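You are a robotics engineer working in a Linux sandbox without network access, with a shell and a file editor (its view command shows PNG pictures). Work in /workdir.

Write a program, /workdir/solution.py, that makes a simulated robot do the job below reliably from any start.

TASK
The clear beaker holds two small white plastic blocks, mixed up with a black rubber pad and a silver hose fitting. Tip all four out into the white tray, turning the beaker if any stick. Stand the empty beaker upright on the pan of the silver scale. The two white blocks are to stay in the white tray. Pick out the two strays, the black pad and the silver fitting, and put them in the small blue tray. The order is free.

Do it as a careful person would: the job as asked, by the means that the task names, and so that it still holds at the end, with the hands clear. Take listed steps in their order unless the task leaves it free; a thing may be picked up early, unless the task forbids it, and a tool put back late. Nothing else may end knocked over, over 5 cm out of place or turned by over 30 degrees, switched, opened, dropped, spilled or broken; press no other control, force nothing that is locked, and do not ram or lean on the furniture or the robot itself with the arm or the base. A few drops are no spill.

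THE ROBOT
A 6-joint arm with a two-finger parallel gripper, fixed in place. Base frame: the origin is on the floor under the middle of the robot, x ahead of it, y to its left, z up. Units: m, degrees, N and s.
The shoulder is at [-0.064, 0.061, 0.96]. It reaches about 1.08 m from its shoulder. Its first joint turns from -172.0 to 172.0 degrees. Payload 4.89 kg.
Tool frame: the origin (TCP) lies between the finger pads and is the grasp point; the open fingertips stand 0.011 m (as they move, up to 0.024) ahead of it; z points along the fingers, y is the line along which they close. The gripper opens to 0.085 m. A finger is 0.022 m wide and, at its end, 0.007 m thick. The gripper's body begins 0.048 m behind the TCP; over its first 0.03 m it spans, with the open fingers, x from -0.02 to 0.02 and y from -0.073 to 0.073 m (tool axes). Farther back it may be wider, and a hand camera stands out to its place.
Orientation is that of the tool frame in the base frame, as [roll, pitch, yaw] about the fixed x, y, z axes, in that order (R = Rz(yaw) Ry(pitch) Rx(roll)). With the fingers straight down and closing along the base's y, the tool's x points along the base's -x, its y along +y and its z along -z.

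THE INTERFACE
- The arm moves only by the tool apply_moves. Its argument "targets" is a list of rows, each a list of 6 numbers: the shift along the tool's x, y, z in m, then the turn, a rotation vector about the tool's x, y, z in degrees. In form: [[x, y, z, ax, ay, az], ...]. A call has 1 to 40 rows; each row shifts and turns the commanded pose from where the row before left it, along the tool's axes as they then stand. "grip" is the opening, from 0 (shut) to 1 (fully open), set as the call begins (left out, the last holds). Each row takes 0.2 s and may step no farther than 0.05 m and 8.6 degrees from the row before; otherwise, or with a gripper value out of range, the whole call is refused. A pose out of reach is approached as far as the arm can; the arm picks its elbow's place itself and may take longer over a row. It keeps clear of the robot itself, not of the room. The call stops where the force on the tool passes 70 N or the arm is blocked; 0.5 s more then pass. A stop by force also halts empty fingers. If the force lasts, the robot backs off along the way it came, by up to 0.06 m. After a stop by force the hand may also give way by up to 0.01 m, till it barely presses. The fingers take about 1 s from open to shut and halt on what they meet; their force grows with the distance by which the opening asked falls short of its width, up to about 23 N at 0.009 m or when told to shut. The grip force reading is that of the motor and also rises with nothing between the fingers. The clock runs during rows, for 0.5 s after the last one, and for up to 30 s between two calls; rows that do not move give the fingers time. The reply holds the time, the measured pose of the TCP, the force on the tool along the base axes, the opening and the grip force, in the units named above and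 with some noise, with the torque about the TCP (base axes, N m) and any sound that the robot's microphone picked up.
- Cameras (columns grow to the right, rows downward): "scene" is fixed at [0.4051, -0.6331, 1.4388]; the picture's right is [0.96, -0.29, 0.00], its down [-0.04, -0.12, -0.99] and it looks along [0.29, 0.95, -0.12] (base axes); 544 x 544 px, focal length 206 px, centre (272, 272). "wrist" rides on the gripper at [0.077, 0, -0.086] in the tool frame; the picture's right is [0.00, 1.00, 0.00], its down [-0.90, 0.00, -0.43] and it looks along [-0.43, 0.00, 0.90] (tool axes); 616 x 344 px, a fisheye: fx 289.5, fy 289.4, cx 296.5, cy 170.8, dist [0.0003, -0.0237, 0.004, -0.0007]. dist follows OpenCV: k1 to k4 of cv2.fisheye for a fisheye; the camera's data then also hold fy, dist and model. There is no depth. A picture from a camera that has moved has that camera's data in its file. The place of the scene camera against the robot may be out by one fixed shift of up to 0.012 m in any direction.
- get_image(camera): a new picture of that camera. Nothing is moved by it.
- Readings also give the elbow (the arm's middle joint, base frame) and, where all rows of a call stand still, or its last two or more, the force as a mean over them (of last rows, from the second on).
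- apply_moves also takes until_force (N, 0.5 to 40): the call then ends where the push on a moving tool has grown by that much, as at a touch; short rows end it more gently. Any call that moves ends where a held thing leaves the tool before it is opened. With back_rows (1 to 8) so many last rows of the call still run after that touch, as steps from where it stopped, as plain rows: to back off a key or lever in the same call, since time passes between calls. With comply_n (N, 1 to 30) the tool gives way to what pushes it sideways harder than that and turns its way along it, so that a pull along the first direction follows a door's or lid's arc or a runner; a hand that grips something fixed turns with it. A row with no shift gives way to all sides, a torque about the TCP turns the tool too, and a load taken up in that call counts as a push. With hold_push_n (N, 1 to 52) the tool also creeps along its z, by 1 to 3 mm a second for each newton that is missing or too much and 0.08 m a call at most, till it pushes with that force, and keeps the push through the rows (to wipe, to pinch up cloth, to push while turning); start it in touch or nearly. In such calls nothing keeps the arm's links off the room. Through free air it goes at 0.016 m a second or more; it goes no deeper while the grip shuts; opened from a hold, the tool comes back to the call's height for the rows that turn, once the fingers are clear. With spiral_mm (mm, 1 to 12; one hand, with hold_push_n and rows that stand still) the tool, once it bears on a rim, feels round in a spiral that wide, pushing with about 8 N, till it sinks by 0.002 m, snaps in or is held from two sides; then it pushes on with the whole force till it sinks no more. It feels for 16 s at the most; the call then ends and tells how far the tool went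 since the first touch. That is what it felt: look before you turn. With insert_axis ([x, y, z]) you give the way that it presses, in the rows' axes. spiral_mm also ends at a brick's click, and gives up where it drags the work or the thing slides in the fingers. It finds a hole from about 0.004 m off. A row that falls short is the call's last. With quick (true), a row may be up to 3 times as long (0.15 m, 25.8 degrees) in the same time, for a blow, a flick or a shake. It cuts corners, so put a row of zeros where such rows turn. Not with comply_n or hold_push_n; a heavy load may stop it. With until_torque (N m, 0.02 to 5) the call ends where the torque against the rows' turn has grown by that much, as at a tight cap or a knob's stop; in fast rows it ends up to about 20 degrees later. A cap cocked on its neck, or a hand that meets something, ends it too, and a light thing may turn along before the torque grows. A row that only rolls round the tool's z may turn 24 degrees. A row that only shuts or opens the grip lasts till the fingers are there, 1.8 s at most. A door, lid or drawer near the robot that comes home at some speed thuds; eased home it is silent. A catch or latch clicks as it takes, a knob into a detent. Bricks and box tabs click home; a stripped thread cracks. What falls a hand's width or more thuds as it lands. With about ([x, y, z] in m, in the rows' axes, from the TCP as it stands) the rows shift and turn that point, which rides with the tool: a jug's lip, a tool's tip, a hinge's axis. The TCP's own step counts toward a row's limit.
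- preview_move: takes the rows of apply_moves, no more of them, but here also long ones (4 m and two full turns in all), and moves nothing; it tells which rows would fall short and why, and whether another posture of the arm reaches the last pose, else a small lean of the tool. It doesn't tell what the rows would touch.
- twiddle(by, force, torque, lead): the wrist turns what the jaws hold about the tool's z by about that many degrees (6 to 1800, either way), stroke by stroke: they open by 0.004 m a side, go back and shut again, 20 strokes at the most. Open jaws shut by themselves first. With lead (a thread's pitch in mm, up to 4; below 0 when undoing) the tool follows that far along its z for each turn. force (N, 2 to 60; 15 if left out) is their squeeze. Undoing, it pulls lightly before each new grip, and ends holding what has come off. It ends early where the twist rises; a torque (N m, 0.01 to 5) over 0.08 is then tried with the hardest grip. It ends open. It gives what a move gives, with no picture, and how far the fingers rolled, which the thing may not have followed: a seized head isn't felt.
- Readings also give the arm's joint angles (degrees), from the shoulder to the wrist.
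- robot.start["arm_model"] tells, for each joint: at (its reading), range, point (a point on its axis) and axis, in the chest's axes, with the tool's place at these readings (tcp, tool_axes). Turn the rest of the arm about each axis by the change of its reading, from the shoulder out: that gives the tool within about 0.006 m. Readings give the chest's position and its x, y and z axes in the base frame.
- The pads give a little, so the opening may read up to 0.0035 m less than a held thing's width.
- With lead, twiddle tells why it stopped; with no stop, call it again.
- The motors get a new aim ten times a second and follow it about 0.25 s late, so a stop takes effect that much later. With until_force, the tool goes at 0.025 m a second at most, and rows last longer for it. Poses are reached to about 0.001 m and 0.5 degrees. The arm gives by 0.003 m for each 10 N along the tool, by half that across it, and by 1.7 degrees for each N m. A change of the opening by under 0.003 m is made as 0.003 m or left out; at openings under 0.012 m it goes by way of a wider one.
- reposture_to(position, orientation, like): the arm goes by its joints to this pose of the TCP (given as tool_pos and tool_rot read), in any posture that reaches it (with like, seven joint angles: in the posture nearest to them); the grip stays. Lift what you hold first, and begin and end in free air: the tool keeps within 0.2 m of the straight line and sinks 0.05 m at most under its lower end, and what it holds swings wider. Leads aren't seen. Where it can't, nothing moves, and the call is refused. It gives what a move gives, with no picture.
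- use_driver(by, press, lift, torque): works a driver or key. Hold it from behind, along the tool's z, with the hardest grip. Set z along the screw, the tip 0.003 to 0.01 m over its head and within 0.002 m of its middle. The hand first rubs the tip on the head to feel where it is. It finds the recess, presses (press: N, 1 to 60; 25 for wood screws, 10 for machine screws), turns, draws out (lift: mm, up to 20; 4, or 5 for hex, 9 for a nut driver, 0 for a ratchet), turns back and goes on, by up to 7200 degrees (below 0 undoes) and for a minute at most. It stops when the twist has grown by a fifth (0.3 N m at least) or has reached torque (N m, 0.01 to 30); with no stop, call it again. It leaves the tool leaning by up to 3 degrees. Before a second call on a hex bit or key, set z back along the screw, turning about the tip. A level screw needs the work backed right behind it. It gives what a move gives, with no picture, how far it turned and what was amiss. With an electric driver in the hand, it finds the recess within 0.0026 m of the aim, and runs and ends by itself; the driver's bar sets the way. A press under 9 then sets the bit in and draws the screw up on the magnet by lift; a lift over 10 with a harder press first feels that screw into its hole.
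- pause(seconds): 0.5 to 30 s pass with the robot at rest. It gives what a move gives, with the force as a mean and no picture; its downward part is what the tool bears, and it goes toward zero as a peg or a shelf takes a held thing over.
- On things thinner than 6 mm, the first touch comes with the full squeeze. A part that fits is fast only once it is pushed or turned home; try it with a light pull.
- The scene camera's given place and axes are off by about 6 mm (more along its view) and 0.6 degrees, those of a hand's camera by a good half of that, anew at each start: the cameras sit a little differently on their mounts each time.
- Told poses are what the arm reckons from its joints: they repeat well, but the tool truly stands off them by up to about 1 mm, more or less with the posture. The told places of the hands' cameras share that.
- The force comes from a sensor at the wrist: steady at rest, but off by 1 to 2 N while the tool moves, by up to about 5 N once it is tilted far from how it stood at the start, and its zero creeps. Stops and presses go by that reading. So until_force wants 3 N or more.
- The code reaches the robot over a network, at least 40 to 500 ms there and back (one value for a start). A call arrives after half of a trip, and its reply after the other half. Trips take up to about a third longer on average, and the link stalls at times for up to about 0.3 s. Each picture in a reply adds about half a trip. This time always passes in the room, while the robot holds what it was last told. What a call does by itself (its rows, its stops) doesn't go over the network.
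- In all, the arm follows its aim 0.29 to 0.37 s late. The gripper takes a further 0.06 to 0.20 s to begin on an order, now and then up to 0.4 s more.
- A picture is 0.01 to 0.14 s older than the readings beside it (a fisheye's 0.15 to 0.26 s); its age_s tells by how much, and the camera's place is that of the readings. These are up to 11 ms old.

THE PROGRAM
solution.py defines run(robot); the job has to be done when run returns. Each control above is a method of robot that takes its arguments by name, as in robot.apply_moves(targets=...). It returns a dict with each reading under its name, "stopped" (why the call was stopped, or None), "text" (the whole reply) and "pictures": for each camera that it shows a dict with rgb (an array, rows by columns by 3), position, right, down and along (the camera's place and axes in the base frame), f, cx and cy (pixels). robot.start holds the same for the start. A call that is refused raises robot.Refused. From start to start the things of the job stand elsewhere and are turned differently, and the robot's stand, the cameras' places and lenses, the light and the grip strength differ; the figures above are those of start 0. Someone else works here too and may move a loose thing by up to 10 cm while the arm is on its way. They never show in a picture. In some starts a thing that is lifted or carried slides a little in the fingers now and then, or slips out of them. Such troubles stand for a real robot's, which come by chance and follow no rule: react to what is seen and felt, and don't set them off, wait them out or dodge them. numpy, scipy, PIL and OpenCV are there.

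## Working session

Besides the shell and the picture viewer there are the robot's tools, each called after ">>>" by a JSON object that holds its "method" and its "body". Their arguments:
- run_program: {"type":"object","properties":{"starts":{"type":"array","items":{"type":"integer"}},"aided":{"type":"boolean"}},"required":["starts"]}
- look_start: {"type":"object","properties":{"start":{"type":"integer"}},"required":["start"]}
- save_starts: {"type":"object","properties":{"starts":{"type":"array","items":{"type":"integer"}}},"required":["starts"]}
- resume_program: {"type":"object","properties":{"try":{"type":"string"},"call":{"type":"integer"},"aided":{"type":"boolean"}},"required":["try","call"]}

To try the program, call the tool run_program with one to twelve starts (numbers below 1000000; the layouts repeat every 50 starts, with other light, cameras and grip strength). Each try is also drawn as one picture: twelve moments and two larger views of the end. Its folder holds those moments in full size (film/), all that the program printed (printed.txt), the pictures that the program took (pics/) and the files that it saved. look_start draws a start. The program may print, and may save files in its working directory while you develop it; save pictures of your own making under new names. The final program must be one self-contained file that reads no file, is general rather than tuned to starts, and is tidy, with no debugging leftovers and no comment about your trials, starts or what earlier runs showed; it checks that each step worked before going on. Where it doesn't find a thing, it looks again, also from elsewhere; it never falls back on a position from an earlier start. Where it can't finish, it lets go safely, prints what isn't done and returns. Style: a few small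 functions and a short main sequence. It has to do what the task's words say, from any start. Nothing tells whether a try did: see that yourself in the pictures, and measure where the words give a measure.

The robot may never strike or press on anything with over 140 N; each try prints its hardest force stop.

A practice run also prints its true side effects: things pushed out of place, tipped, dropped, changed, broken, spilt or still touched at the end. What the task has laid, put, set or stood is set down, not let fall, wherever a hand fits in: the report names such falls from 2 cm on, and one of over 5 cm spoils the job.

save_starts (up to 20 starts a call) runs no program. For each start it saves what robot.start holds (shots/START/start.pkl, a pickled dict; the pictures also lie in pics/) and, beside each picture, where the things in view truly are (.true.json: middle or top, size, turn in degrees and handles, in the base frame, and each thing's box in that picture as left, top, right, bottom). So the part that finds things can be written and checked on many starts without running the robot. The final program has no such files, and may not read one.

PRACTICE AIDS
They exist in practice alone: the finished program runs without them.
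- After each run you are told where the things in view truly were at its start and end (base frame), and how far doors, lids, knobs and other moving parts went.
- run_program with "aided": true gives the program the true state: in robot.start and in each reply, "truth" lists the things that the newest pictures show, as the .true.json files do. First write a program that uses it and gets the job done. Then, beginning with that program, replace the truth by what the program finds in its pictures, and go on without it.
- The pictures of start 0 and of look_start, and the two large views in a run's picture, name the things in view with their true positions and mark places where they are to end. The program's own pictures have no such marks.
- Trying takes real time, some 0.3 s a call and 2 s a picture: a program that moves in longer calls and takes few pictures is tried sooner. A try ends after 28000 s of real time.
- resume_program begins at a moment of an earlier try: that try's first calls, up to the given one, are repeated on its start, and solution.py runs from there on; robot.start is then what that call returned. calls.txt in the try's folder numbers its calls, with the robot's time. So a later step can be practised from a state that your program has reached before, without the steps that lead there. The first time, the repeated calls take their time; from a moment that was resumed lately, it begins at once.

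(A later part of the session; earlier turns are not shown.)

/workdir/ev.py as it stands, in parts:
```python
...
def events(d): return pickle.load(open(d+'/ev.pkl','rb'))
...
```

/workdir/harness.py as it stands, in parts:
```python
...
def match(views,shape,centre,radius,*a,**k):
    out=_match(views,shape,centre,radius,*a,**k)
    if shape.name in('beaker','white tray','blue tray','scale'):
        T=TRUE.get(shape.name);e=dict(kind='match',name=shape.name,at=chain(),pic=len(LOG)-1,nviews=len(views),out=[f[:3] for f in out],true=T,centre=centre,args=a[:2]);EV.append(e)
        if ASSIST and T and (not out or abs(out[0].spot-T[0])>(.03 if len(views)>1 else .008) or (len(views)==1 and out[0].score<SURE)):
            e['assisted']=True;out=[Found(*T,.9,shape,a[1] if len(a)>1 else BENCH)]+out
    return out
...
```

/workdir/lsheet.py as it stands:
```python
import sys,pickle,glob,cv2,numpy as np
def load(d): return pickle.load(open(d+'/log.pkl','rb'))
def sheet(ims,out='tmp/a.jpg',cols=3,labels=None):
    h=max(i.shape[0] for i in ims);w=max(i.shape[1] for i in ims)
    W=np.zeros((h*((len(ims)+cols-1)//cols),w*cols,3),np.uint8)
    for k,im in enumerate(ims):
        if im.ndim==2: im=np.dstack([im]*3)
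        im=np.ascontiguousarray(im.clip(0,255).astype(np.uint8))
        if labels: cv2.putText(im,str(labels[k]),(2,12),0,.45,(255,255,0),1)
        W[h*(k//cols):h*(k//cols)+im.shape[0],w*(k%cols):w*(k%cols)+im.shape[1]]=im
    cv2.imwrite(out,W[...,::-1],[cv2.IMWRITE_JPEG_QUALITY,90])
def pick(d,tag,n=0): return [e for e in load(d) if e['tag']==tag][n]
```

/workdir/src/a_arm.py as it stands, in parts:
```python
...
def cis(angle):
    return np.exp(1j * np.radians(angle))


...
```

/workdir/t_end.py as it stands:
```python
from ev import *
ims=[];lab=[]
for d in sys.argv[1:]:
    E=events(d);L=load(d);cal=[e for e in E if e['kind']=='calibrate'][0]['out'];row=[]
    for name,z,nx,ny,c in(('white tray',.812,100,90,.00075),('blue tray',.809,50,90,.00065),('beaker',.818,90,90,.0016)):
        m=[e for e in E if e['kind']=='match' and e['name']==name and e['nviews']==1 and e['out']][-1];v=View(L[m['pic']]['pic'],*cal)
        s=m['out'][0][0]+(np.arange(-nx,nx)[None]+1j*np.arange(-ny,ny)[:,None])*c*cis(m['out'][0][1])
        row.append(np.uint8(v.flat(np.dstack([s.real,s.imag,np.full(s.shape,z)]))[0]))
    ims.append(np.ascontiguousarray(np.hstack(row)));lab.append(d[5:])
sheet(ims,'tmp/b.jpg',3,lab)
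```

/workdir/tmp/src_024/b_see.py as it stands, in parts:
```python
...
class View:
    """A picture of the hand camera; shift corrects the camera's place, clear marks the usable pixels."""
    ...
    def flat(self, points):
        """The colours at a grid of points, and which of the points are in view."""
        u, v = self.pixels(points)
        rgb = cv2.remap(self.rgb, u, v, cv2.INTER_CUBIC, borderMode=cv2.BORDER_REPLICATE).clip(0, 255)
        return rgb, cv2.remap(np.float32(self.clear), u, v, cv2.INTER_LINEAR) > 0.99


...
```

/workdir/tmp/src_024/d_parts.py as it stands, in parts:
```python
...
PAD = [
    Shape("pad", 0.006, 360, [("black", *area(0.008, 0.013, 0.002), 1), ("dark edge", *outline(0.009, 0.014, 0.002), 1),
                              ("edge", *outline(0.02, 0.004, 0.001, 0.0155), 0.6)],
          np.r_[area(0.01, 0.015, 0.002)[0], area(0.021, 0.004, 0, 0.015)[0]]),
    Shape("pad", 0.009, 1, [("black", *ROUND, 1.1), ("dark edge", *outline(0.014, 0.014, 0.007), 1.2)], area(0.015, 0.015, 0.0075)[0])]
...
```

>>> {"method": "run_program", "body": {"starts": [30,31,32,33,34,35,36,37,38,39]}}

```text
start 30: the program ran to its end; ended at 355 s after 134 calls; force stops 0; side effects: none; picture: runs/025_start30/film.png
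truly, at the start (base frame, m): lab beaker middle [0.568, 0.201, 0.847], turned -81.0 degrees; weighing tray middle [0.689, 0.012, 0.817], turned -19.0 degrees; bench scale pan top [0.571, 0.53, 0.818], turned -45.0 degrees; weighing tray top [0.689, 0.012, 0.804], turned -19.0 degrees; spacer tray middle [1.044, -0.327, 0.807], turned -148.0 degrees
truly, at the end (base frame, m): lab beaker middle [0.568, 0.529, 0.865], turned -46.0 degrees; weighing tray middle [0.689, 0.012, 0.817], turned -19.0 degrees; bench scale pan top [0.571, 0.53, 0.818], turned -45.0 degrees; weighing tray top [0.689, 0.012, 0.804], turned -19.0 degrees; spacer tray middle [1.04, -0.329, 0.807], turned -149.0 degrees; bench scale middle [0.558, 0.517, 0.809], turned -45.0 degrees; bench scale tare button middle [0.536, 0.417, 0.819], slid to -0.0 (shut 0.0, open 0.002); alcohol dispenser dish middle [0.721, 0.693, 0.882], slid to -0.0 (shut 0.0, open 0.012); alcohol dispenser middle [0.721, 0.693, 0.84], turned 135.0 degrees; antistatic brush middle [0.777, 0.609, 0.817], turned -145.0 degrees; printer switch middle [0.743, 0.34, 0.895], turned to 60.0 degrees (shut 0.0, open 60.0); label roll middle [0.825, 0.38, 0.833], turned 135.0 degrees; print button middle [0.779, 0.293, 0.89], slid to -0.0 (shut 0.0, open 0.004); lint-free cloth middle [0.887, 0.763, 0.803], its own corners [[0.994, 0.774, 0.804], [0.879, 0.865, 0.806], [0.784, 0.753, 0.803], [0.899, 0.661, 0.803]], 100% lying open; tester power switch middle [0.836, 0.197, 0.864], turned to 60.0 degrees (shut 0.0, open 60.0)
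truly, parts that move: printer switch turns from 0 (shut) to 60 (open) degrees: 60 at the start, 60 to 60 on the way, 60 at the end; bench scale tare button slides from 0 (shut) to 2 (open) mm: -0 at the start, -0 to -0 on the way, -0 at the end; emergency stop button slides from 0 (shut) to 8 (open) mm: 0 at the start, 0 to 0 on the way, 0 at the end; mode dial turns from 0 (shut) to 120 (open) degrees: 0 at the start, 0 to 0 on the way, 0 at the end; start button slides from 0 (shut) to 4 (open) mm: -0 at the start, -0 to -0 on the way, -0 at the end; reset button slides from 0 (shut) to 4 (open) mm: -0 at the start, -0 to -0 on the way, -0 at the end; alcohol dispenser dish slides from 0 (shut) to 12 (open) mm: -0 at the start, -0 to -0 on the way, -0 at the end; print button slides from 0 (shut) to 4 (open) mm: -0 at the start, -0 to -0 on the way, -0 at the end

start 31: the program ran to its end; ended at 318 s after 132 calls; force stops 0; side effects: none; picture: runs/025_start31/film.png
truly, at the start (base frame, m): lab beaker middle [0.639, 0.18, 0.847], turned -72.0 degrees; weighing tray middle [0.675, -0.011, 0.817], turned -132.0 degrees; bench scale pan top [0.569, 0.531, 0.818], turned -45.0 degrees; weighing tray top [0.675, -0.011, 0.804], turned -132.0 degrees; spacer tray middle [0.881, -0.191, 0.807], turned 53.0 degrees; start button middle [0.96, 0.037, 0.86], slid to -0.0 (shut 0.0, open 0.004)
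truly, at the end (base frame, m): lab beaker middle [0.569, 0.529, 0.865], turned -43.0 degrees; weighing tray middle [0.675, -0.011, 0.817], turned -132.0 degrees; bench scale pan top [0.569, 0.531, 0.818], turned -45.0 degrees; weighing tray top [0.675, -0.011, 0.804], turned -132.0 degrees; spacer tray middle [0.881, -0.191, 0.807], turned 53.0 degrees; bench scale middle [0.556, 0.518, 0.809], turned -45.0 degrees; bench scale tare button middle [0.535, 0.419, 0.819], slid to -0.0 (shut 0.0, open 0.002); alcohol dispenser dish middle [0.721, 0.693, 0.882], slid to -0.0 (shut 0.0, open 0.012); alcohol dispenser middle [0.721, 0.693, 0.84], turned 135.0 degrees; antistatic brush middle [0.776, 0.61, 0.817], turned -145.0 degrees; printer switch middle [0.743, 0.34, 0.895], turned to 60.0 degrees (shut 0.0, open 60.0); label roll middle [0.825, 0.38, 0.833], turned 135.0 degrees; print button middle [0.779, 0.293, 0.89], slid to -0.0 (shut 0.0, open 0.004); lint-free cloth middle [0.887, 0.763, 0.803], its own corners [[0.994, 0.774, 0.804], [0.879, 0.865, 0.806], [0.784, 0.753, 0.803], [0.899, 0.661, 0.803]], 100% lying open; tester power switch middle [0.836, 0.197, 0.864], turned to 60.0 degrees (shut 0.0, open 60.0)
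truly, parts that move: start button slides from 0 (shut) to 4 (open) mm: -0 at the start, -0 to -0 on the way, -0 at the end; printer switch turns from 0 (shut) to 60 (open) degrees: 60 at the start, 60 to 60 on the way, 60 at the end; bench scale tare button slides from 0 (shut) to 2 (open) mm: -0 at the start, -0 to -0 on the way, -0 at the end; emergency stop button slides from 0 (shut) to 8 (open) mm: 0 at the start, 0 to 0 on the way, 0 at the end; mode dial turns from 0 (shut) to 120 (open) degrees: 0 at the start, 0 to 0 on the way, 0 at the end; tester power switch turns from 0 (shut) to 60 (open) degrees: 60 at the start, 60 to 60 on the way, 60 at the end; reset button slides from 0 (shut) to 4 (open) mm: -0 at the start, -0 to -0 on the way, -0 at the end; alcohol dispenser dish slides from 0 (shut) to 12 (open) mm: -0 at the start, -0 to -0 on the way, -0 at the end

start 32: the program ran to its end; ended at 349 s after 134 calls; force stops 0; side effects: none; picture: runs/025_start32/film.png
truly, at the start (base frame, m): lab beaker middle [0.528, 0.145, 0.847], turned -131.0 degrees; weighing tray middle [0.648, 0.049, 0.817], turned -62.0 degrees; bench scale pan top [0.508, 0.663, 0.818], turned -45.0 degrees; guide block middle [0.531, 0.157, 0.809], turned -131.0 degrees; weighing tray top [0.648, 0.049, 0.804], turned -62.0 degrees; spacer tray middle [0.894, -0.102, 0.807], turned -15.0 degrees
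truly, at the end (base frame, m): lab beaker middle [0.506, 0.661, 0.865], turned -68.0 degrees; weighing tray middle [0.648, 0.049, 0.817], turned -62.0 degrees; bench scale pan top [0.508, 0.663, 0.818], turned -45.0 degrees; weighing tray top [0.648, 0.049, 0.804], turned -62.0 degrees; spacer tray middle [0.893, -0.105, 0.807], turned -15.0 degrees; printer switch middle [0.602, 0.552, 0.895], turned to 60.0 degrees (shut 0.0, open 60.0); bench scale middle [0.495, 0.651, 0.809], turned -45.0 degrees; bench scale tare button middle [0.473, 0.551, 0.819], slid to -0.0 (shut 0.0, open 0.002); print button middle [0.637, 0.506, 0.89], slid to -0.0 (shut 0.0, open 0.004); label roll middle [0.684, 0.592, 0.833], turned 135.0 degrees; alcohol dispenser dish middle [0.58, 0.905, 0.882], slid to -0.0 (shut 0.0, open 0.012); antistatic brush middle [0.714, 0.742, 0.817], turned -145.0 degrees; alcohol dispenser middle [0.58, 0.905, 0.84], turned 135.0 degrees; tester power switch middle [0.694, 0.409, 0.864], turned to 60.0 degrees (shut 0.0, open 60.0); mode dial middle [0.742, 0.361, 0.864], turned to 0.0 degrees (shut 0.0, open 120.0); lint-free cloth middle [0.745, 0.975, 0.803], its own corners [[0.853, 0.986, 0.804], [0.737, 1.078, 0.806], [0.643, 0.965, 0.803], [0.758, 0.873, 0.803]], 100% lying open
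truly, parts that move: printer switch turns from 0 (shut) to 60 (open) degrees: 60 at the start, 60 to 60 on the way, 60 at the end; start button slides from 0 (shut) to 4 (open) mm: -0 at the start, -0 to -0 on the way, -0 at the end; emergency stop button slides from 0 (shut) to 8 (open) mm: 0 at the start, 0 to 0 on the way, 0 at the end; reset button slides from 0 (shut) to 4 (open) mm: -0 at the start, -0 to -0 on the way, -0 at the end; alcohol dispenser dish slides from 0 (shut) to 12 (open) mm: -0 at the start, -0 to -0 on the way, -0 at the end; tester power switch turns from 0 (shut) to 60 (open) degrees: 60 at the start, 60 to 60 on the way, 60 at the end; bench scale tare button slides from 0 (shut) to 2 (open) mm: -0 at the start, -0 to -0 on the way, -0 at the end; print button slides from 0 (shut) to 4 (open) mm: -0 at the start, -0 to -0 on the way, -0 at the end

start 33: the program ran to its end; ended at 365 s after 134 calls; force stops 0; side effects: none; picture: runs/025_start33/film.png
truly, at the start (base frame, m): lab beaker middle [0.475, 0.332, 0.847], turned -21.0 degrees; weighing tray middle [0.751, 0.062, 0.817], turned 71.0 degrees; bench scale pan top [0.576, 0.548, 0.818], turned -45.0 degrees; weighing tray top [0.751, 0.062, 0.804], turned 71.0 degrees; spacer tray middle [0.966, 0.006, 0.807], turned 16.0 degrees; bench scale tare button middle [0.542, 0.436, 0.819], slid to -0.0 (shut 0.0, open 0.002); bench scale middle [0.564, 0.535, 0.809], turned -45.0 degrees
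truly, at the end (base frame, m): lab beaker middle [0.58, 0.552, 0.865], turned 10.0 degrees; weighing tray middle [0.751, 0.062, 0.817], turned 71.0 degrees; bench scale pan top [0.576, 0.548, 0.818], turned -45.0 degrees; weighing tray top [0.751, 0.062, 0.804], turned 71.0 degrees; spacer tray middle [0.963, 0.003, 0.807], turned 14.0 degrees; bench scale middle [0.564, 0.535, 0.809], turned -45.0 degrees; bench scale tare button middle [0.542, 0.436, 0.819], slid to -0.0 (shut 0.0, open 0.002); printer switch middle [0.779, 0.446, 0.895], turned to 60.0 degrees (shut 0.0, open 60.0); antistatic brush middle [0.783, 0.627, 0.817], turned -145.0 degrees; print button middle [0.814, 0.4, 0.89], slid to -0.0 (shut 0.0, open 0.004); alcohol dispenser dish middle [0.757, 0.799, 0.882], slid to -0.0 (shut 0.0, open 0.012); label roll middle [0.861, 0.486, 0.833], turned 135.0 degrees; alcohol dispenser middle [0.757, 0.799, 0.84], turned 135.0 degrees; tester power switch middle [0.871, 0.303, 0.864], turned to 60.0 degrees (shut 0.0, open 60.0)
truly, parts that move: bench scale tare button slides from 0 (shut) to 2 (open) mm: -0 at the start, -0 to -0 on the way, -0 at the end; emergency stop button slides from 0 (shut) to 8 (open) mm: 0 at the start, 0 to 0 on the way, 0 at the end; start button slides from 0 (shut) to 4 (open) mm: -0 at the start, -0 to -0 on the way, -0 at the end; reset button slides from 0 (shut) to 4 (open) mm: -0 at the start, -0 to -0 on the way, -0 at the end; mode dial turns from 0 (shut) to 120 (open) degrees: 0 at the start, 0 to 0 on the way, 0 at the end; tester power switch turns from 0 (shut) to 60 (open) degrees: 60 at the start, 60 to 60 on the way, 60 at the end; print button slides from 0 (shut) to 4 (open) mm: -0 at the start, -0 to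 -0 on the way, -0 at the end; alcohol dispenser dish slides from 0 (shut) to 12 (open) mm: -0 at the start, -0 to -0 on the way, -0 at the end

start 34: the program ran to its end; ended at 643 s after 292 calls; force stops 0; side effects: none; picture: runs/025_start34/film.png
truly, at the start (base frame, m): lab beaker middle [0.674, 0.113, 0.847], turned 145.0 degrees; weighing tray middle [0.779, -0.035, 0.817], turned -121.0 degrees; bench scale pan top [0.59, 0.491, 0.818], turned -45.0 degrees; weighing tray top [0.779, -0.035, 0.804], turned -121.0 degrees; spacer tray middle [0.986, -0.12, 0.807], turned 87.0 degrees; bench scale tare button middle [0.555, 0.378, 0.819], slid to -0.0 (shut 0.0, open 0.002)
truly, at the end (base frame, m): lab beaker middle [0.588, 0.488, 0.865], turned 171.0 degrees; weighing tray middle [0.778, -0.035, 0.817], turned -121.0 degrees; bench scale pan top [0.59, 0.491, 0.818], turned -45.0 degrees; guide block middle [0.752, -0.033, 0.809], turned -5.0 degrees; weighing tray top [0.778, -0.035, 0.804], turned -121.0 degrees; spacer tray middle [0.986, -0.12, 0.807], turned 86.0 degrees; hose fitting middle [1.008, -0.12, 0.811], turned 92.0 degrees; bench scale middle [0.577, 0.478, 0.809], turned -45.0 degrees; bench scale tare button middle [0.555, 0.378, 0.819], slid to -0.0 (shut 0.0, open 0.002); printer switch middle [0.779, 0.375, 0.895], turned to 60.0 degrees (shut 0.0, open 60.0); antistatic brush middle [0.796, 0.57, 0.817], turned -145.0 degrees; print button middle [0.814, 0.329, 0.89], slid to -0.0 (shut 0.0, open 0.004); alcohol dispenser dish middle [0.757, 0.728, 0.882], slid to -0.0 (shut 0.0, open 0.012); label roll middle [0.861, 0.415, 0.833], turned 135.0 degrees; alcohol dispenser middle [0.757,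 0.728, 0.84], turned 135.0 degrees; tester power switch middle [0.871, 0.232, 0.864], turned to 60.0 degrees (shut 0.0, open 60.0)
truly, parts that move: bench scale tare button slides from 0 (shut) to 2 (open) mm: -0 at the start, -0 to -0 on the way, -0 at the end; emergency stop button slides from 0 (shut) to 8 (open) mm: 0 at the start, 0 to 0 on the way, 0 at the end; tester power switch turns from 0 (shut) to 60 (open) degrees: 60 at the start, 60 to 60 on the way, 60 at the end; start button slides from 0 (shut) to 4 (open) mm: -0 at the start, -0 to -0 on the way, -0 at the end; reset button slides from 0 (shut) to 4 (open) mm: -0 at the start, -0 to -0 on the way, -0 at the end; mode dial turns from 0 (shut) to 120 (open) degrees: 0 at the start, 0 to 0 on the way, 0 at the end; alcohol dispenser dish slides from 0 (shut) to 12 (open) mm: -0 at the start, -0 to -0 on the way, -0 at the end; printer switch turns from 0 (shut) to 60 (open) degrees: 60 at the start, 60 to 60 on the way, 60 at the end
trouble: stopped in row 13: the held thing left the tool; the commanded pose is now the measured on
trouble: the fingers did not get down between the parts
trouble: the fingers did not get down between the parts
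trouble: the fingers did not get down between the parts

start 35: the program ran to its end; ended at 327 s after 132 calls; force stops 0; side effects: none; picture: runs/025_start35/film.png
truly, at the start (base frame, m): lab beaker middle [0.584, 0.128, 0.847], turned -51.0 degrees; weighing tray middle [0.737, 0.059, 0.817], turned -45.0 degrees; bench scale pan top [0.581, 0.59, 0.818], turned -45.0 degrees; weighing tray top [0.737, 0.059, 0.804], turned -45.0 degrees; spacer tray middle [0.996, -0.274, 0.807], turned -44.0 degrees
truly, at the end (base frame, m): lab beaker middle [0.577, 0.588, 0.865], turned -1.0 degrees; weighing tray middle [0.737, 0.06, 0.817], turned -46.0 degrees; bench scale pan top [0.581, 0.59, 0.818], turned -45.0 degrees; weighing tray top [0.737, 0.06, 0.804], turned -46.0 degrees; spacer tray middle [0.995, -0.277, 0.807], turned -43.0 degrees; hose fitting middle [0.986, -0.293, 0.811], turned -5.0 degrees; bench scale middle [0.568, 0.578, 0.809], turned -45.0 degrees; bench scale tare button middle [0.546, 0.478, 0.819], slid to -0.0 (shut 0.0, open 0.002); alcohol dispenser dish middle [0.721, 0.764, 0.882], slid to -0.0 (shut 0.0, open 0.012); alcohol dispenser middle [0.721, 0.764, 0.84], turned 135.0 degrees; printer switch middle [0.743, 0.411, 0.895], turned to 60.0 degrees (shut 0.0, open 60.0); antistatic brush middle [0.787, 0.67, 0.817], turned -145.0 degrees; label roll middle [0.825, 0.45, 0.833], turned 135.0 degrees; print button middle [0.779, 0.364, 0.89], slid to -0.0 (shut 0.0, open 0.004); lint-free cloth middle [0.887, 0.833, 0.803], its own corners [[0.994, 0.845, 0.804], [0.879, 0.936, 0.806], [0.784, 0.824, 0.803], [0.899, 0.732, 0.803]], 100% lying open; tester power switch middle [0.836, 0.267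, 0.864], turned to 60.0 degrees (shut 0.0, open 60.0)
truly, parts that move: bench scale tare button slides from 0 (shut) to 2 (open) mm: -0 at the start, -0 to -0 on the way, -0 at the end; start button slides from 0 (shut) to 4 (open) mm: -0 at the start, -0 to -0 on the way, -0 at the end; reset button slides from 0 (shut) to 4 (open) mm: -0 at the start, -0 to -0 on the way, -0 at the end; tester power switch turns from 0 (shut) to 60 (open) degrees: 60 at the start, 60 to 60 on the way, 60 at the end; printer switch turns from 0 (shut) to 60 (open) degrees: 60 at the start, 60 to 60 on the way, 60 at the end; alcohol dispenser dish slides from 0 (shut) to 12 (open) mm: -0 at the start, -0 to -0 on the way, -0 at the end; print button slides from 0 (shut) to 4 (open) mm: -0 at the start, -0 to -0 on the way, -0 at the end; mode dial turns from 0 (shut) to 120 (open) degrees: 0 at the start, 0 to 0 on the way, 0 at the end

start 36: the program ran to its end; ended at 390 s after 163 calls; force stops 0; side effects: none; picture: runs/025_start36/film.png
truly, at the start (base frame, m): lab beaker middle [0.548, 0.283, 0.847], turned -174.0 degrees; weighing tray middle [0.853, -0.057, 0.817], turned -164.0 degrees; bench scale pan top [0.669, 0.573, 0.818], turned -45.0 degrees; weighing tray top [0.853, -0.057, 0.804], turned -164.0 degrees; spacer tray middle [1.047, -0.116, 0.807], turned 22.0 degrees
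truly, at the end (base frame, m): lab beaker middle [0.671, 0.573, 0.865], turned -156.0 degrees; weighing tray middle [0.853, -0.057, 0.817], turned -164.0 degrees; bench scale pan top [0.669, 0.573, 0.818], turned -45.0 degrees; weighing tray top [0.853, -0.057, 0.804], turned -164.0 degrees; spacer tray middle [1.045, -0.113, 0.807], turned 22.0 degrees; bench scale middle [0.656, 0.56, 0.809], turned -45.0 degrees; printer switch middle [0.779, 0.446, 0.895], turned to 60.0 degrees (shut 0.0, open 60.0); bench scale tare button middle [0.634, 0.46, 0.819], slid to -0.0 (shut 0.0, open 0.002); print button middle [0.814, 0.4, 0.89], slid to -0.0 (shut 0.0, open 0.004); alcohol dispenser dish middle [0.757, 0.799, 0.882], slid to -0.0 (shut 0.0, open 0.012); label roll middle [0.861, 0.486, 0.833], turned 135.0 degrees; antistatic brush middle [0.875, 0.652, 0.817], turned -145.0 degrees; alcohol dispenser middle [0.757, 0.799, 0.84], turned 135.0 degrees; tester power switch middle [0.871, 0.303, 0.864], turned to 60.0 degrees (shut 0.0, open 60.0); lint-free cloth middle [0.922, 0.869, 0.803], its own corners [[1.029, 0.88, 0.804], [0.914, 0.972, 0.806], [0.819, 0.859, 0.803], [0.935, 0.767, 0.803]], 100% lying open; mode dial middle [0.919, 0.255, 0.864], turned to 0.0 degrees (shut 0.0, open 120.0)
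truly, parts that move: reset button slides from 0 (shut) to 4 (open) mm: -0 at the start, -0 to -0 on the way, -0 at the end; emergency stop button slides from 0 (shut) to 8 (open) mm: 0 at the start, 0 to 0 on the way, 0 at the end; mode dial turns from 0 (shut) to 120 (open) degrees: 0 at the start, 0 to 0 on the way, 0 at the end; tester power switch turns from 0 (shut) to 60 (open) degrees: 60 at the start, 60 to 60 on the way, 60 at the end; start button slides from 0 (shut) to 4 (open) mm: -0 at the start, -0 to -0 on the way, -0 at the end; printer switch turns from 0 (shut) to 60 (open) degrees: 60 at the start, 60 to 60 on the way, 60 at the end; alcohol dispenser dish slides from 0 (shut) to 12 (open) mm: -0 at the start, -0 to -0 on the way, -0 at the end; bench scale tare button slides from 0 (shut) to 2 (open) mm: -0 at the start, -0 to -0 on the way, -0 at the end
trouble: the fingers did not close on one part alone

start 37: the program ran to its end; ended at 364 s after 136 calls; force stops 0; side effects: none; picture: runs/025_start37/film.png
truly, at the start (base frame, m): lab beaker middle [0.521, 0.141, 0.847], turned 70.0 degrees; weighing tray middle [0.825, 0.057, 0.817], turned -38.0 degrees; bench scale pan top [0.59, 0.581, 0.818], turned -45.0 degrees; guide block middle [0.523, 0.129, 0.809], turned 70.0 degrees; weighing tray top [0.825, 0.057, 0.804], turned -38.0 degrees; spacer tray middle [1.035, -0.266, 0.807], turned -154.0 degrees; hose fitting middle [0.533, 0.151, 0.815], turned 70.0 degrees; print button middle [0.743, 0.4, 0.89], slid to -0.0 (shut 0.0, open 0.004); bench scale tare button middle [0.555, 0.469, 0.819], slid to -0.0 (shut 0.0, open 0.002); tester power switch middle [0.8, 0.303, 0.864], turned to 60.0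 degrees (shut 0.0, open 60.0); mode dial middle [0.849, 0.255, 0.864], turned to 0.0 degrees (shut 0.0, open 120.0); bench scale middle [0.577, 0.569, 0.809], turned -45.0 degrees
truly, at the end (base frame, m): lab beaker middle [0.593, 0.58, 0.865], turned 132.0 degrees; weighing tray middle [0.825, 0.057, 0.817], turned -38.0 degrees; bench scale pan top [0.59, 0.581, 0.818], turned -45.0 degrees; weighing tray top [0.825, 0.057, 0.804], turned -38.0 degrees; spacer tray middle [1.033, -0.266, 0.807], turned -155.0 degrees; bench scale middle [0.577, 0.569, 0.809], turned -45.0 degrees; printer switch middle [0.708, 0.446, 0.895], turned to 60.0 degrees (shut 0.0, open 60.0); bench scale tare button middle [0.555, 0.469, 0.819], slid to -0.0 (shut 0.0, open 0.002); alcohol dispenser dish middle [0.686, 0.799, 0.882], slid to -0.0 (shut 0.0, open 0.012); antistatic brush middle [0.796, 0.66, 0.817], turned -145.0 degrees; print button middle [0.743, 0.4, 0.89], slid to -0.0 (shut 0.0, open 0.004); label roll middle [0.79, 0.486, 0.833], turned 135.0 degrees; alcohol dispenser middle [0.686, 0.799, 0.84], turned 135.0 degrees; tester power switch middle [0.8, 0.303, 0.864], turned to 60.0 degrees (shut 0.0, open 60.0); lint-free cloth middle [0.852, 0.869, 0.803], its own corners [[0.959, 0.88, 0.804], [0.843, 0.972, 0.806], [0.749, 0.859, 0.803], [0.864, 0.767, 0.803]], 100% lying open; ioniser switch middle [1.032, 0.707, 0.977], turned to 0.0 degrees (shut 0.0, open 60.0)
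truly, parts that move: print button slides from 0 (shut) to 4 (open) mm: -0 at the start, -0 to -0 on the way, -0 at the end; bench scale tare button slides from 0 (shut) to 2 (open) mm: -0 at the start, -0 to -0 on the way, -0 at the end; tester power switch turns from 0 (shut) to 60 (open) degrees: 60 at the start, 60 to 60 on the way, 60 at the end; mode dial turns from 0 (shut) to 120 (open) degrees: 0 at the start, 0 to 0 on the way, 0 at the end; start button slides from 0 (shut) to 4 (open) mm: -0 at the start, -0 to -0 on the way, -0 at the end; alcohol dispenser dish slides from 0 (shut) to 12 (open) mm: -0 at the start, -0 to -0 on the way, -0 at the end; printer switch turns from 0 (shut) to 60 (open) degrees: 60 at the start, 60 to 60 on the way, 60 at the end; reset button slides from 0 (shut) to 4 (open) mm: -0 at the start, -0 to -0 on the way, -0 at the end

start 38: the program ran to its end; ended at 438 s after 151 calls; force stops 0; side effects: none; picture: runs/025_start38/film.png
truly, at the start (base frame, m): lab beaker middle [0.48, 0.254, 0.847], turned 97.0 degrees; weighing tray middle [0.672, 0.167, 0.817], turned -9.0 degrees; bench scale pan top [0.535, 0.636, 0.818], turned -45.0 degrees; weighing tray top [0.672, 0.167, 0.804], turned -9.0 degrees; spacer tray middle [0.838, -0.001, 0.807], turned -57.0 degrees; hose fitting middle [0.486, 0.269, 0.815], turned 97.0 degrees
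truly, at the end (base frame, m): lab beaker middle [0.538, 0.633, 0.865], turned 143.0 degrees; weighing tray middle [0.664, 0.162, 0.817], turned -12.0 degrees; bench scale pan top [0.535, 0.636, 0.818], turned -45.0 degrees; weighing tray top [0.664, 0.162, 0.804], turned -12.0 degrees; spacer tray middle [0.837, 0.003, 0.807], turned -57.0 degrees; bench scale middle [0.523, 0.623, 0.809], turned -45.0 degrees; bench scale tare button middle [0.501, 0.523, 0.819], slid to -0.0 (shut 0.0, open 0.002); alcohol dispenser dish middle [0.686, 0.799, 0.882], slid to -0.0 (shut 0.0, open 0.012); alcohol dispenser middle [0.686, 0.799, 0.84], turned 135.0 degrees; antistatic brush middle [0.742, 0.715, 0.817], turned -145.0 degrees; printer switch middle [0.708, 0.446, 0.895], turned to 60.0 degrees (shut 0.0, open 60.0); label roll middle [0.79, 0.486, 0.833], turned 135.0 degrees; print button middle [0.743, 0.4, 0.89], slid to -0.0 (shut 0.0, open 0.004); lint-free cloth middle [0.852, 0.869, 0.803], its own corners [[0.959, 0.88, 0.804], [0.843, 0.972, 0.806], [0.749, 0.859, 0.803], [0.864, 0.767, 0.803]], 100% lying open
truly, parts that move: bench scale tare button slides from 0 (shut) to 2 (open) mm: -0 at the start, -0 to -0 on the way, -0 at the end; reset button slides from 0 (shut) to 4 (open) mm: -0 at the start, -0 to -0 on the way, -0 at the end; emergency stop button slides from 0 (shut) to 8 (open) mm: 0 at the start, 0 to 0 on the way, 0 at the end; mode dial turns from 0 (shut) to 120 (open) degrees: 0 at the start, 0 to 0 on the way, 0 at the end; tester power switch turns from 0 (shut) to 60 (open) degrees: 60 at the start, 60 to 60 on the way, 60 at the end; print button slides from 0 (shut) to 4 (open) mm: -0 at the start, -0 to -0 on the way, -0 at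 the end; start button slides from 0 (shut) to 4 (open) mm: -0 at the start, -0 to -0 on the way, -0 at the end; alcohol dispenser dish slides from 0 (shut) to 12 (open) mm: -0 at the start, -0 to -0 on the way, -0 at the end

start 39: the program ran to its end; ended at 358 s after 151 calls; force stops 0; side effects: none; picture: runs/025_start39/film.png
truly, at the start (base frame, m): lab beaker middle [0.642, 0.288, 0.847], turned 111.0 degrees; weighing tray middle [0.771, 0.103, 0.817], turned -79.0 degrees; bench scale pan top [0.612, 0.513, 0.818], turned -45.0 degrees; weighing tray top [0.771, 0.103, 0.804], turned -79.0 degrees; spacer tray middle [0.926, 0.028, 0.807], turned -7.0 degrees; bench scale tare button middle [0.578, 0.401, 0.819], slid to -0.0 (shut 0.0, open 0.002)
truly, at the end (base frame, m): lab beaker middle [0.613, 0.51, 0.865], turned 128.0 degrees; weighing tray middle [0.772, 0.103, 0.817], turned -79.0 degrees; bench scale pan top [0.612, 0.513, 0.818], turned -45.0 degrees; guide block middle [0.789, 0.094, 0.809], turned 51.0 degrees; weighing tray top [0.772, 0.103, 0.804], turned -79.0 degrees; spacer tray middle [0.925, 0.023, 0.807], turned -6.0 degrees; hose fitting middle [0.927, 0.003, 0.811], turned -161.0 degrees; bench scale middle [0.6, 0.501, 0.809], turned -45.0 degrees; bench scale tare button middle [0.578, 0.401, 0.819], slid to -0.0 (shut 0.0, open 0.002); printer switch middle [0.814, 0.411, 0.895], turned to 60.0 degrees (shut 0.0, open 60.0); antistatic brush middle [0.819, 0.593, 0.817], turned -145.0 degrees; print button middle [0.849, 0.364, 0.89], slid to -0.0 (shut 0.0, open 0.004); alcohol dispenser dish middle [0.792, 0.764, 0.882], slid to -0.0 (shut 0.0, open 0.012); label roll middle [0.896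, 0.45, 0.833], turned 135.0 degrees; alcohol dispenser middle [0.792, 0.764, 0.84], turned 135.0 degrees; tester power switch middle [0.907, 0.267, 0.864], turned to 60.0 degrees (shut 0.0, open 60.0)
truly, parts that move: bench scale tare button slides from 0 (shut) to 2 (open) mm: -0 at the start, -0 to -0 on the way, -0 at the end; mode dial turns from 0 (shut) to 120 (open) degrees: 0 at the start, 0 to 0 on the way, 0 at the end; emergency stop button slides from 0 (shut) to 8 (open) mm: 0 at the start, 0 to 0 on the way, 0 at the end; tester power switch turns from 0 (shut) to 60 (open) degrees: 60 at the start, 60 to 60 on the way, 60 at the end; printer switch turns from 0 (shut) to 60 (open) degrees: 60 at the start, 60 to 60 on the way, 60 at the end; reset button slides from 0 (shut) to 4 (open) mm: -0 at the start, -0 to -0 on the way, -0 at the end; start button slides from 0 (shut) to 4 (open) mm: -0 at the start, -0 to -0 on the way, -0 at the end; print button slides from 0 (shut) to 4 (open) mm: -0 at the start, -0 to -0 on the way, -0 at the end
```

```bash
cd /workdir && python t_end.py runs/025_* && python ev.py p runs/025_start34 runs/025_start36 runs/025_start38 runs/025_start39 | cut -c1-330
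```

```text
== runs/025_start34Traceback (most recent call last):
  File "/workdir/ev.py", line 41, in <module>
    story(d,'f' in sys.argv[1])
    ~~~~~^^^^^^^^^^^^^^^^^^^^^^
  File "/workdir/ev.py", line 25, in story
    if k=='check_hold': o=round(o,2)
                          ~~~~~^^^^^
TypeError: type NoneType doesn't define __round__ method
```

```bash
cd /workdir && sed -i "/if k=='check_hold': o=round(o,2)/d" ev.py && python ev.py p runs/025_start34 runs/025_start36 runs/025_start38 runs/025_start39 | cut -c1-330
```

```text
== runs/025_start34
  plan_pour -74;  shows_through_beaker True;   #62 t162 attempts/weigh/stand_beaker/feel/follow {'until_force': 4} z0.8842 w69.6 f[ 1.5  1.9 -0.3] stopped in row 23: the force on the tool changed by as much 
  is_on_pan True;
  parts pic19 fitting7:0.71 pad6:0.94 block10:0.96 block10:0.96;
  parts pic20 fitting7:0.75 pad6:0.94 block10:0.97 block10:0.96;  pick pad merit5.3 w3 o12 4.8;   #85 t223 sort_strays/move_to_blue/locate/look/travel/go/follow {} z0.8737 w0.0 f[ 0.2  0.3 -0.1] stopped in row 13: the held thing left the tool; the command
  trouble stopped in row 13: the held thing left the tool; the commanded pose is now the measured one;  covered_in 0;
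  parts pic30 fitting7:0.81 block10:0.97 block10:0.97;
  parts pic31 fitting7:0.81 block10:0.97 block10:0.97;
  parts pic32 fitting7:0.81 block10:0.97 block10:0.97;
  parts pic33 fitting7:0.81 block10:0.97 block10:0.97;  pick fitting merit2.5 w15 o21 16.0;  covered_in 0;  covered_in 304;
  parts pic36 block10:0.97 block10:0.96;
  parts pic37 block10:0.97 block10:0.96;
  parts pic38 block10:0.97 block10:0.96;
  parts pic39 block10:0.97 block10:0.96;  find_lost ('Found', np.complex128(0.8400131338001143-0.08221781358206587j), np.float64(-0.7776855931388165), np.float64(0.6874335581966949), 'pad', 0.009);  is_on_bench True;  pick pad merit5.1 w14 o23 Trouble the fingers did not get down between the parts;   #171 t399 sort_strays/move_t
  trouble the fingers did not get down between the parts;  covered_in 297;
  parts pic44 block10:0.97 block10:0.96;
  parts pic45 block10:0.97 block10:0.96;
  parts pic46 block10:0.97 block10:0.96;
  parts pic47 block10:0.97 block10:0.96;  find_lost ('Found', np.complex128(0.8403499363738869-0.08216989455933878j), np.float64(4.09115003501402), np.float64(0.6905578689100775), 'pad', 0.009);  is_on_bench True;  pick pad merit5.1 w14 o23 Trouble the fingers did not get down between the parts;   #202 t461 sort_strays/move_to_b
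  trouble the fingers did not get down between the parts;  covered_in 302;
  parts pic52 block10:0.97 block10:0.97;
  parts pic53 block10:0.97 block10:0.97;
  parts pic54 block10:0.97 block10:0.97;
  parts pic55 block10:0.97 block10:0.97;  find_lost ('Found', np.complex128(0.8400995934966244-0.08233215314118687j), np.float64(3.985464960170301), np.float64(0.6889466225492001), 'pad', 0.009);  is_on_bench True;  pick pad merit4.8 w14 o23 Trouble the fingers did not get down between the parts;   #233 t525 sort_strays/move_to_
  trouble the fingers did not get down between the parts;  covered_in 301;
  parts pic60 block10:0.97 block10:0.97;
  parts pic61 block10:0.97 block10:0.97;
  parts pic62 block10:0.97 block10:0.97;
  parts pic63 block10:0.97 block10:0.97;  find_lost ('Found', np.complex128(0.8409411916329969-0.08163430611007004j), np.float64(24.59228043966371), np.float64(0.6897555575544823), 'pad', 0.006);  is_on_bench True;  pick pad merit5.1 w3 o12 4.8;  covered_in 297;   #271 t608 sort_strays/move_to_blue/set_down/feel/follow {'until_f
  covered_in 492;
  parts pic69 block10:0.97 block10:0.96;  is_on_pan True;
== runs/025_start36
  plan_pour -94;  shows_through_beaker True;   #62 t161 attempts/weigh/stand_beaker/feel/follow {'until_force': 4} z0.8851 w70.0 f[-1.9  0.7  3.9] stopped in row 23: the force on the tool changed by as much 
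  is_on_pan True;
  parts pic19 fitting7:0.92 pad6:0.87 block17:0.97 block10:0.96;
  parts pic20 fitting7:0.92 pad6:0.95 block17:0.97 block10:0.97;  pick pad merit5.2 w3 o12 4.8;  covered_in 0;  covered_in 219;
  parts pic23 fitting7:0.92 block17:0.97 block10:0.96;  drag_free drag ;   #105 t266 sort_strays/drag_free/lower/feel/follow {'until_force': 4} z0.8424 w0.0 f[-0.6 -0.4  1. ] stopped in row 12: the force on the tool changed by as much 

  parts pic24 fitting7:0.94 block17:0.97 block10:0.96;  pick fitting merit4.2 w15 o24 Trouble the fingers did not close on one part alone;  trouble the fingers did not close on one part alone;  covered_in 219;
  parts pic26 fitting7:0.84 block17:0.97 block10:0.96;  pick fitting merit3.1 w22 o31 23.2;  covered_in 221;   #139 t356 sort_strays/move_to_blue/set_down/feel/follow {'until_force': 4} z0.8348 w23.2 f[-1.1 -0.1  2.4] stopped in row 14: the force on the tool changed by as much 
  covered_in 518;
  parts pic29 block17:0.97 block10:0.96;  is_on_pan True;
== runs/025_start38
  plan_pour -68;  shows_through_beaker True;   #62 t185 attempts/weigh/stand_beaker/feel/follow {'until_force': 4} z0.8848 w70.3 f[ 1.5  1.  -1. ] stopped in row 22: the force on the tool changed by as much 
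  is_on_pan True;
  parts pic19 fitting7:0.46 pad9:0.67 block10:0.96 block17:0.95;
  parts pic20 fitting7:0.41 pad9:0.66 block10:0.97 block17:0.95;  pick pad merit5.5 w14 o23 14.4;  covered_in 0;  covered_in 159;
  parts pic23 fitting7:0.43 block10:0.97 block17:0.95;  drag_free drag ;   #103 t300 sort_strays/drag_free/lower/feel/follow {'until_force': 4} z0.8413 w0.0 f[1.  0.8 1.8] stopped in row 13: the force on the tool changed by as much 

  parts pic24 fitting7:0.51 block10:0.97 block17:0.95;  drag_free drag ;
  parts pic25 fitting7:0.88 block10:0.97 block17:0.95;  pick fitting merit4.8 w15 o24 16.0;  covered_in 163;  covered_in 442;
  parts pic28 block10:0.97 block17:0.95;  is_on_pan True;
== runs/025_start39
  plan_pour -74;  shows_through_beaker True;   #62 t154 attempts/weigh/stand_beaker/feel/follow {'until_force': 4} z0.8842 w71.6 f[-0.8  1.6  2.1] stopped in row 23: the force on the tool changed by as much 
  is_on_pan True;
  parts pic19 fitting7:0.73 pad6:0.94 block10:0.98 block10:0.96;
  parts pic20 fitting7:0.70 pad6:0.94 block10:0.97 block10:0.96;  pick pad merit5.5 w14 o23 14.3;  covered_in 0;   #91 t229 sort_strays/move_to_blue/set_down/feel/follow {'until_force': 4} z0.8367 w14.3 f[-0.4  0.4  1.9] stopped in row 14: the force on the tool changed by as much 
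  covered_in 227;
  parts pic23 fitting7:0.66 block10:0.97 block10:0.97;  move_aside block merit3.4 w16 o25 ;  pick block merit3.4 w16 o25 15.9;
  parts pic24 fitting7:0.88 block10:0.97 block10:0.97;  pick fitting merit2.4 w24 o33 23.2;  covered_in 221;   #130 t326 sort_strays/move_to_blue/set_down/feel/follow {'until_force': 4} z0.8346 w23.2 f[0.4 1.4 1.9] stopped in row 14: the force on the tool changed by as much 
  covered_in 550;
  parts pic27 block10:0.97 block10:0.96;  is_on_pan True;
```

View /workdir/tmp/b.jpg

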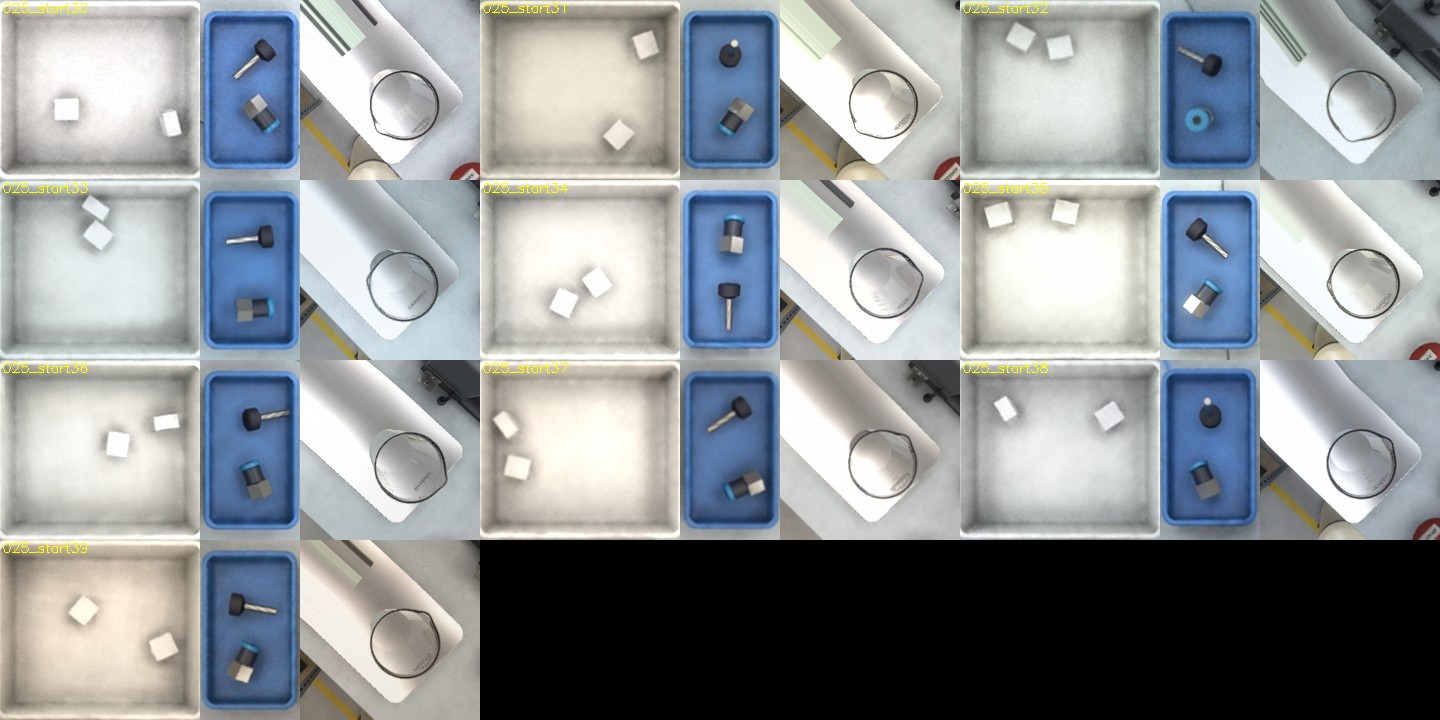

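```bash
cd /workdir && cat dev.py | head -50 && cat t_end.py
```

```text
import glob,sys,time,pickle
for f in sorted(glob.glob('/workdir/src/[a-z]_*.py')): exec(compile(open(f).read(),f,'exec'))
from lsheet import *
np.set_printoptions(precision=1,suppress=True,linewidth=170)
NAMES={'beaker':'lab beaker','white tray':'weighing tray','blue tray':'spacer tray','scale':'bench scale pan','pad':'spare clamp pad','fitting':'hose fitting','block':'guide block'}
def truths(e,k):
    out=[]
    for t in e['truth']:
        if t['name']==NAMES[k] and (k=='scale' or 'centre' in t):
            p=t.get('centre',t.get('top'));s=complex(p[0],p[1])
            if k=='scale': s-=.017j*cis(t['yaw'])
            out.append((s,t['yaw'],p[2],t.get('tilt')))
    return out
def truth(L,k):
    for e in L:
        t=truths(e,k)
        if t: return t[0]
def calib(L):
    fan=[e for e in L if e['tag'] in('fan','start')]
    w=fan[-1]['pic'];A=np.array([w['right'],w['down'],w['along']])
    R=A.T@np.array([[0,1,0],[-.9027,0,-.4302],[-.4302,0,.9027]]);p=w['position']-R@[.0768,0,-.0859]
    return calibrate([e['pic'] for e in fan],p,Rotation.from_matrix(R))
def draw_parts(v,tray,parts,gs=(),cell=.0004,half=.08,z=.811):
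    n=int(half/cell);st=np.arange(-n,n+1)*cell
    S=tray.spot+(st[None]+1j*st[:,None])*cis(tray.yaw)
    im=np.ascontiguousarray(v.flat(np.dstack([S.real,S.imag,np.full(S.shape,z)]))[0].astype(np.uint8))
    def px(p):
        q=(np.atleast_1d(p)-tray.spot)/cis(tray.yaw)/cell;return np.int32(np.c_[q.real+n,q.imag+n].round())
    for p in parts:
        col={'fitting':(0,0,255),'pad':(255,0,0),'block':(0,160,0)}[p.shape.name]
        cv2.polylines(im,[cv2.convexHull(px(footprint(p)))],True,col,1)
        cv2.putText(im,f'{p.score:.2f}',tuple(int(x) for x in px(p.spot)[0]+[15,-15]),0,.4,col,1)
    for g in gs:
        if isinstance(g,Drag):
            cv2.polylines(im,[px(g.spot+cis(g.closing)*((.007+g.opening/2)*np.array([1,-1,-1,1])+.011j*np.array([1,1,-1,-1])))],True,(255,128,0),1);cv2.polylines(im,[px(g.spot+cis(g.angle)*np.array([0,.022]))],False,(255,128,0),1);continue
        for s in(-1,1):
            c=g.spot+cis(g.angle)*(s*(g.opening/2+np.array([0,.012,.012,0]))+.011j*np.array([1,1,-1,-1]))
            cv2.polylines(im,[px(c)],True,(200,0,200),1)
        cv2.putText(im,f'{g.merit*1000:.1f}',tuple(int(x) for x in px(g.spot)[0]+[-30,40]),0,.45,(200,0,200),1)
    return im
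from ev import *
ims=[];lab=[]
for d in sys.argv[1:]:
    E=events(d);L=load(d);cal=[e for e in E if e['kind']=='calibrate'][0]['out'];row=[]
    for name,z,nx,ny,c in(('white tray',.812,100,90,.00075),('blue tray',.809,50,90,.00065),('beaker',.818,90,90,.0016)):
        m=[e for e in E if e['kind']=='match' and e['name']==name and e['nviews']==1 and e['out']][-1];v=View(L[m['pic']]['pic'],*cal)
        s=m['out'][0][0]+(np.arange(-nx,nx)[None]+1j*np.arange(-ny,ny)[:,None])*c*cis(m['out'][0][1])
        row.append(np.uint8(v.flat(np.dstack([s.real,s.imag,np.full(s.shape,z)]))[0]))
    ims.append(np.ascontiguousarray(np.hstack(row)));lab.append(d[5:])
sheet(ims,'tmp/b.jpg',3,lab)
```

```bash
cd /workdir && cat > t_x.py <<'EOF'
from ev import *
d='runs/025_start34';E=events(d);L=load(d);cal=[e for e in E if e['kind']=='calibrate'][0]['out']
ims=[];lab=[]
c=0.8401-0.0822j
for k in (40,41,42):
    v=View(L[k]['pic'],*cal);st=np.arange(-150,151)*.0003;S=c+st[None]+1j*st[:,None]
    ims.append(np.uint8(v.flat(np.dstack([S.real,S.imag,np.full(S.shape,.806)]))[0]))
    sc=[(round(f[0].score,2),round(f[0].yaw),np.round((f[0].spot-c)*1000,1)) for sh in PAD for f in [match([v],sh,c,.01,.0008)]]
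    sc2=[(round(f[0].score,2),round(f[0].yaw)) for sh in PAD for f in [match([v],sh,c,.01,.0006)]]
    print(k,L[k]['tag'],sc,sc2);lab.append(str(k))
d='runs/025_start36';E=events(d);L=load(d);cal=[e for e in E if e['kind']=='calibrate'][0]['out']
for m in [e for e in E if e['kind']=='match' and e['name']=='blue tray' and e['nviews']==1 and e['out']][-4:]:
    v=View(L[m['pic']]['pic'],*cal);st=np.arange(-150,151)*.0004;S=m['out'][0][0]+(st[None]+1j*st[:,None])*cis(m['out'][0][1])
    ims.append(np.uint8(v.flat(np.dstack([S.real,S.imag,np.full(S.shape,.809)]))[0]));lab.append(str(m['pic']))
sheet([np.ascontiguousarray(i) for i in ims],'tmp/a.jpg',4,lab)
EOF
python t_x.py
```

```text
40 sort_strays/find_lost/look/view/picture [(np.float64(0.69), 25, np.complex128(1.1+0.4j)), (np.float64(0.69), -2, np.complex128(-0j))] [(np.float64(0.64), 25), (np.float64(0.68), 5)]
41 sort_strays/find_lost/is_on_bench/look/view/picture [(np.float64(0.84), 12, np.complex128(1+0.5j)), (np.float64(0.55), 2, np.complex128(0.7-0.6j))] [(np.float64(0.83), 13), (np.float64(0.54), 1)]
42 sort_strays/find_lost/is_on_bench/look/view/picture [(np.float64(0.93), 25, np.complex128(1.1-0.1j)), (np.float64(0.53), 7, np.complex128(0.7+0.9j))] [(np.float64(0.93), 24), (np.float64(0.5), 2)]
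```

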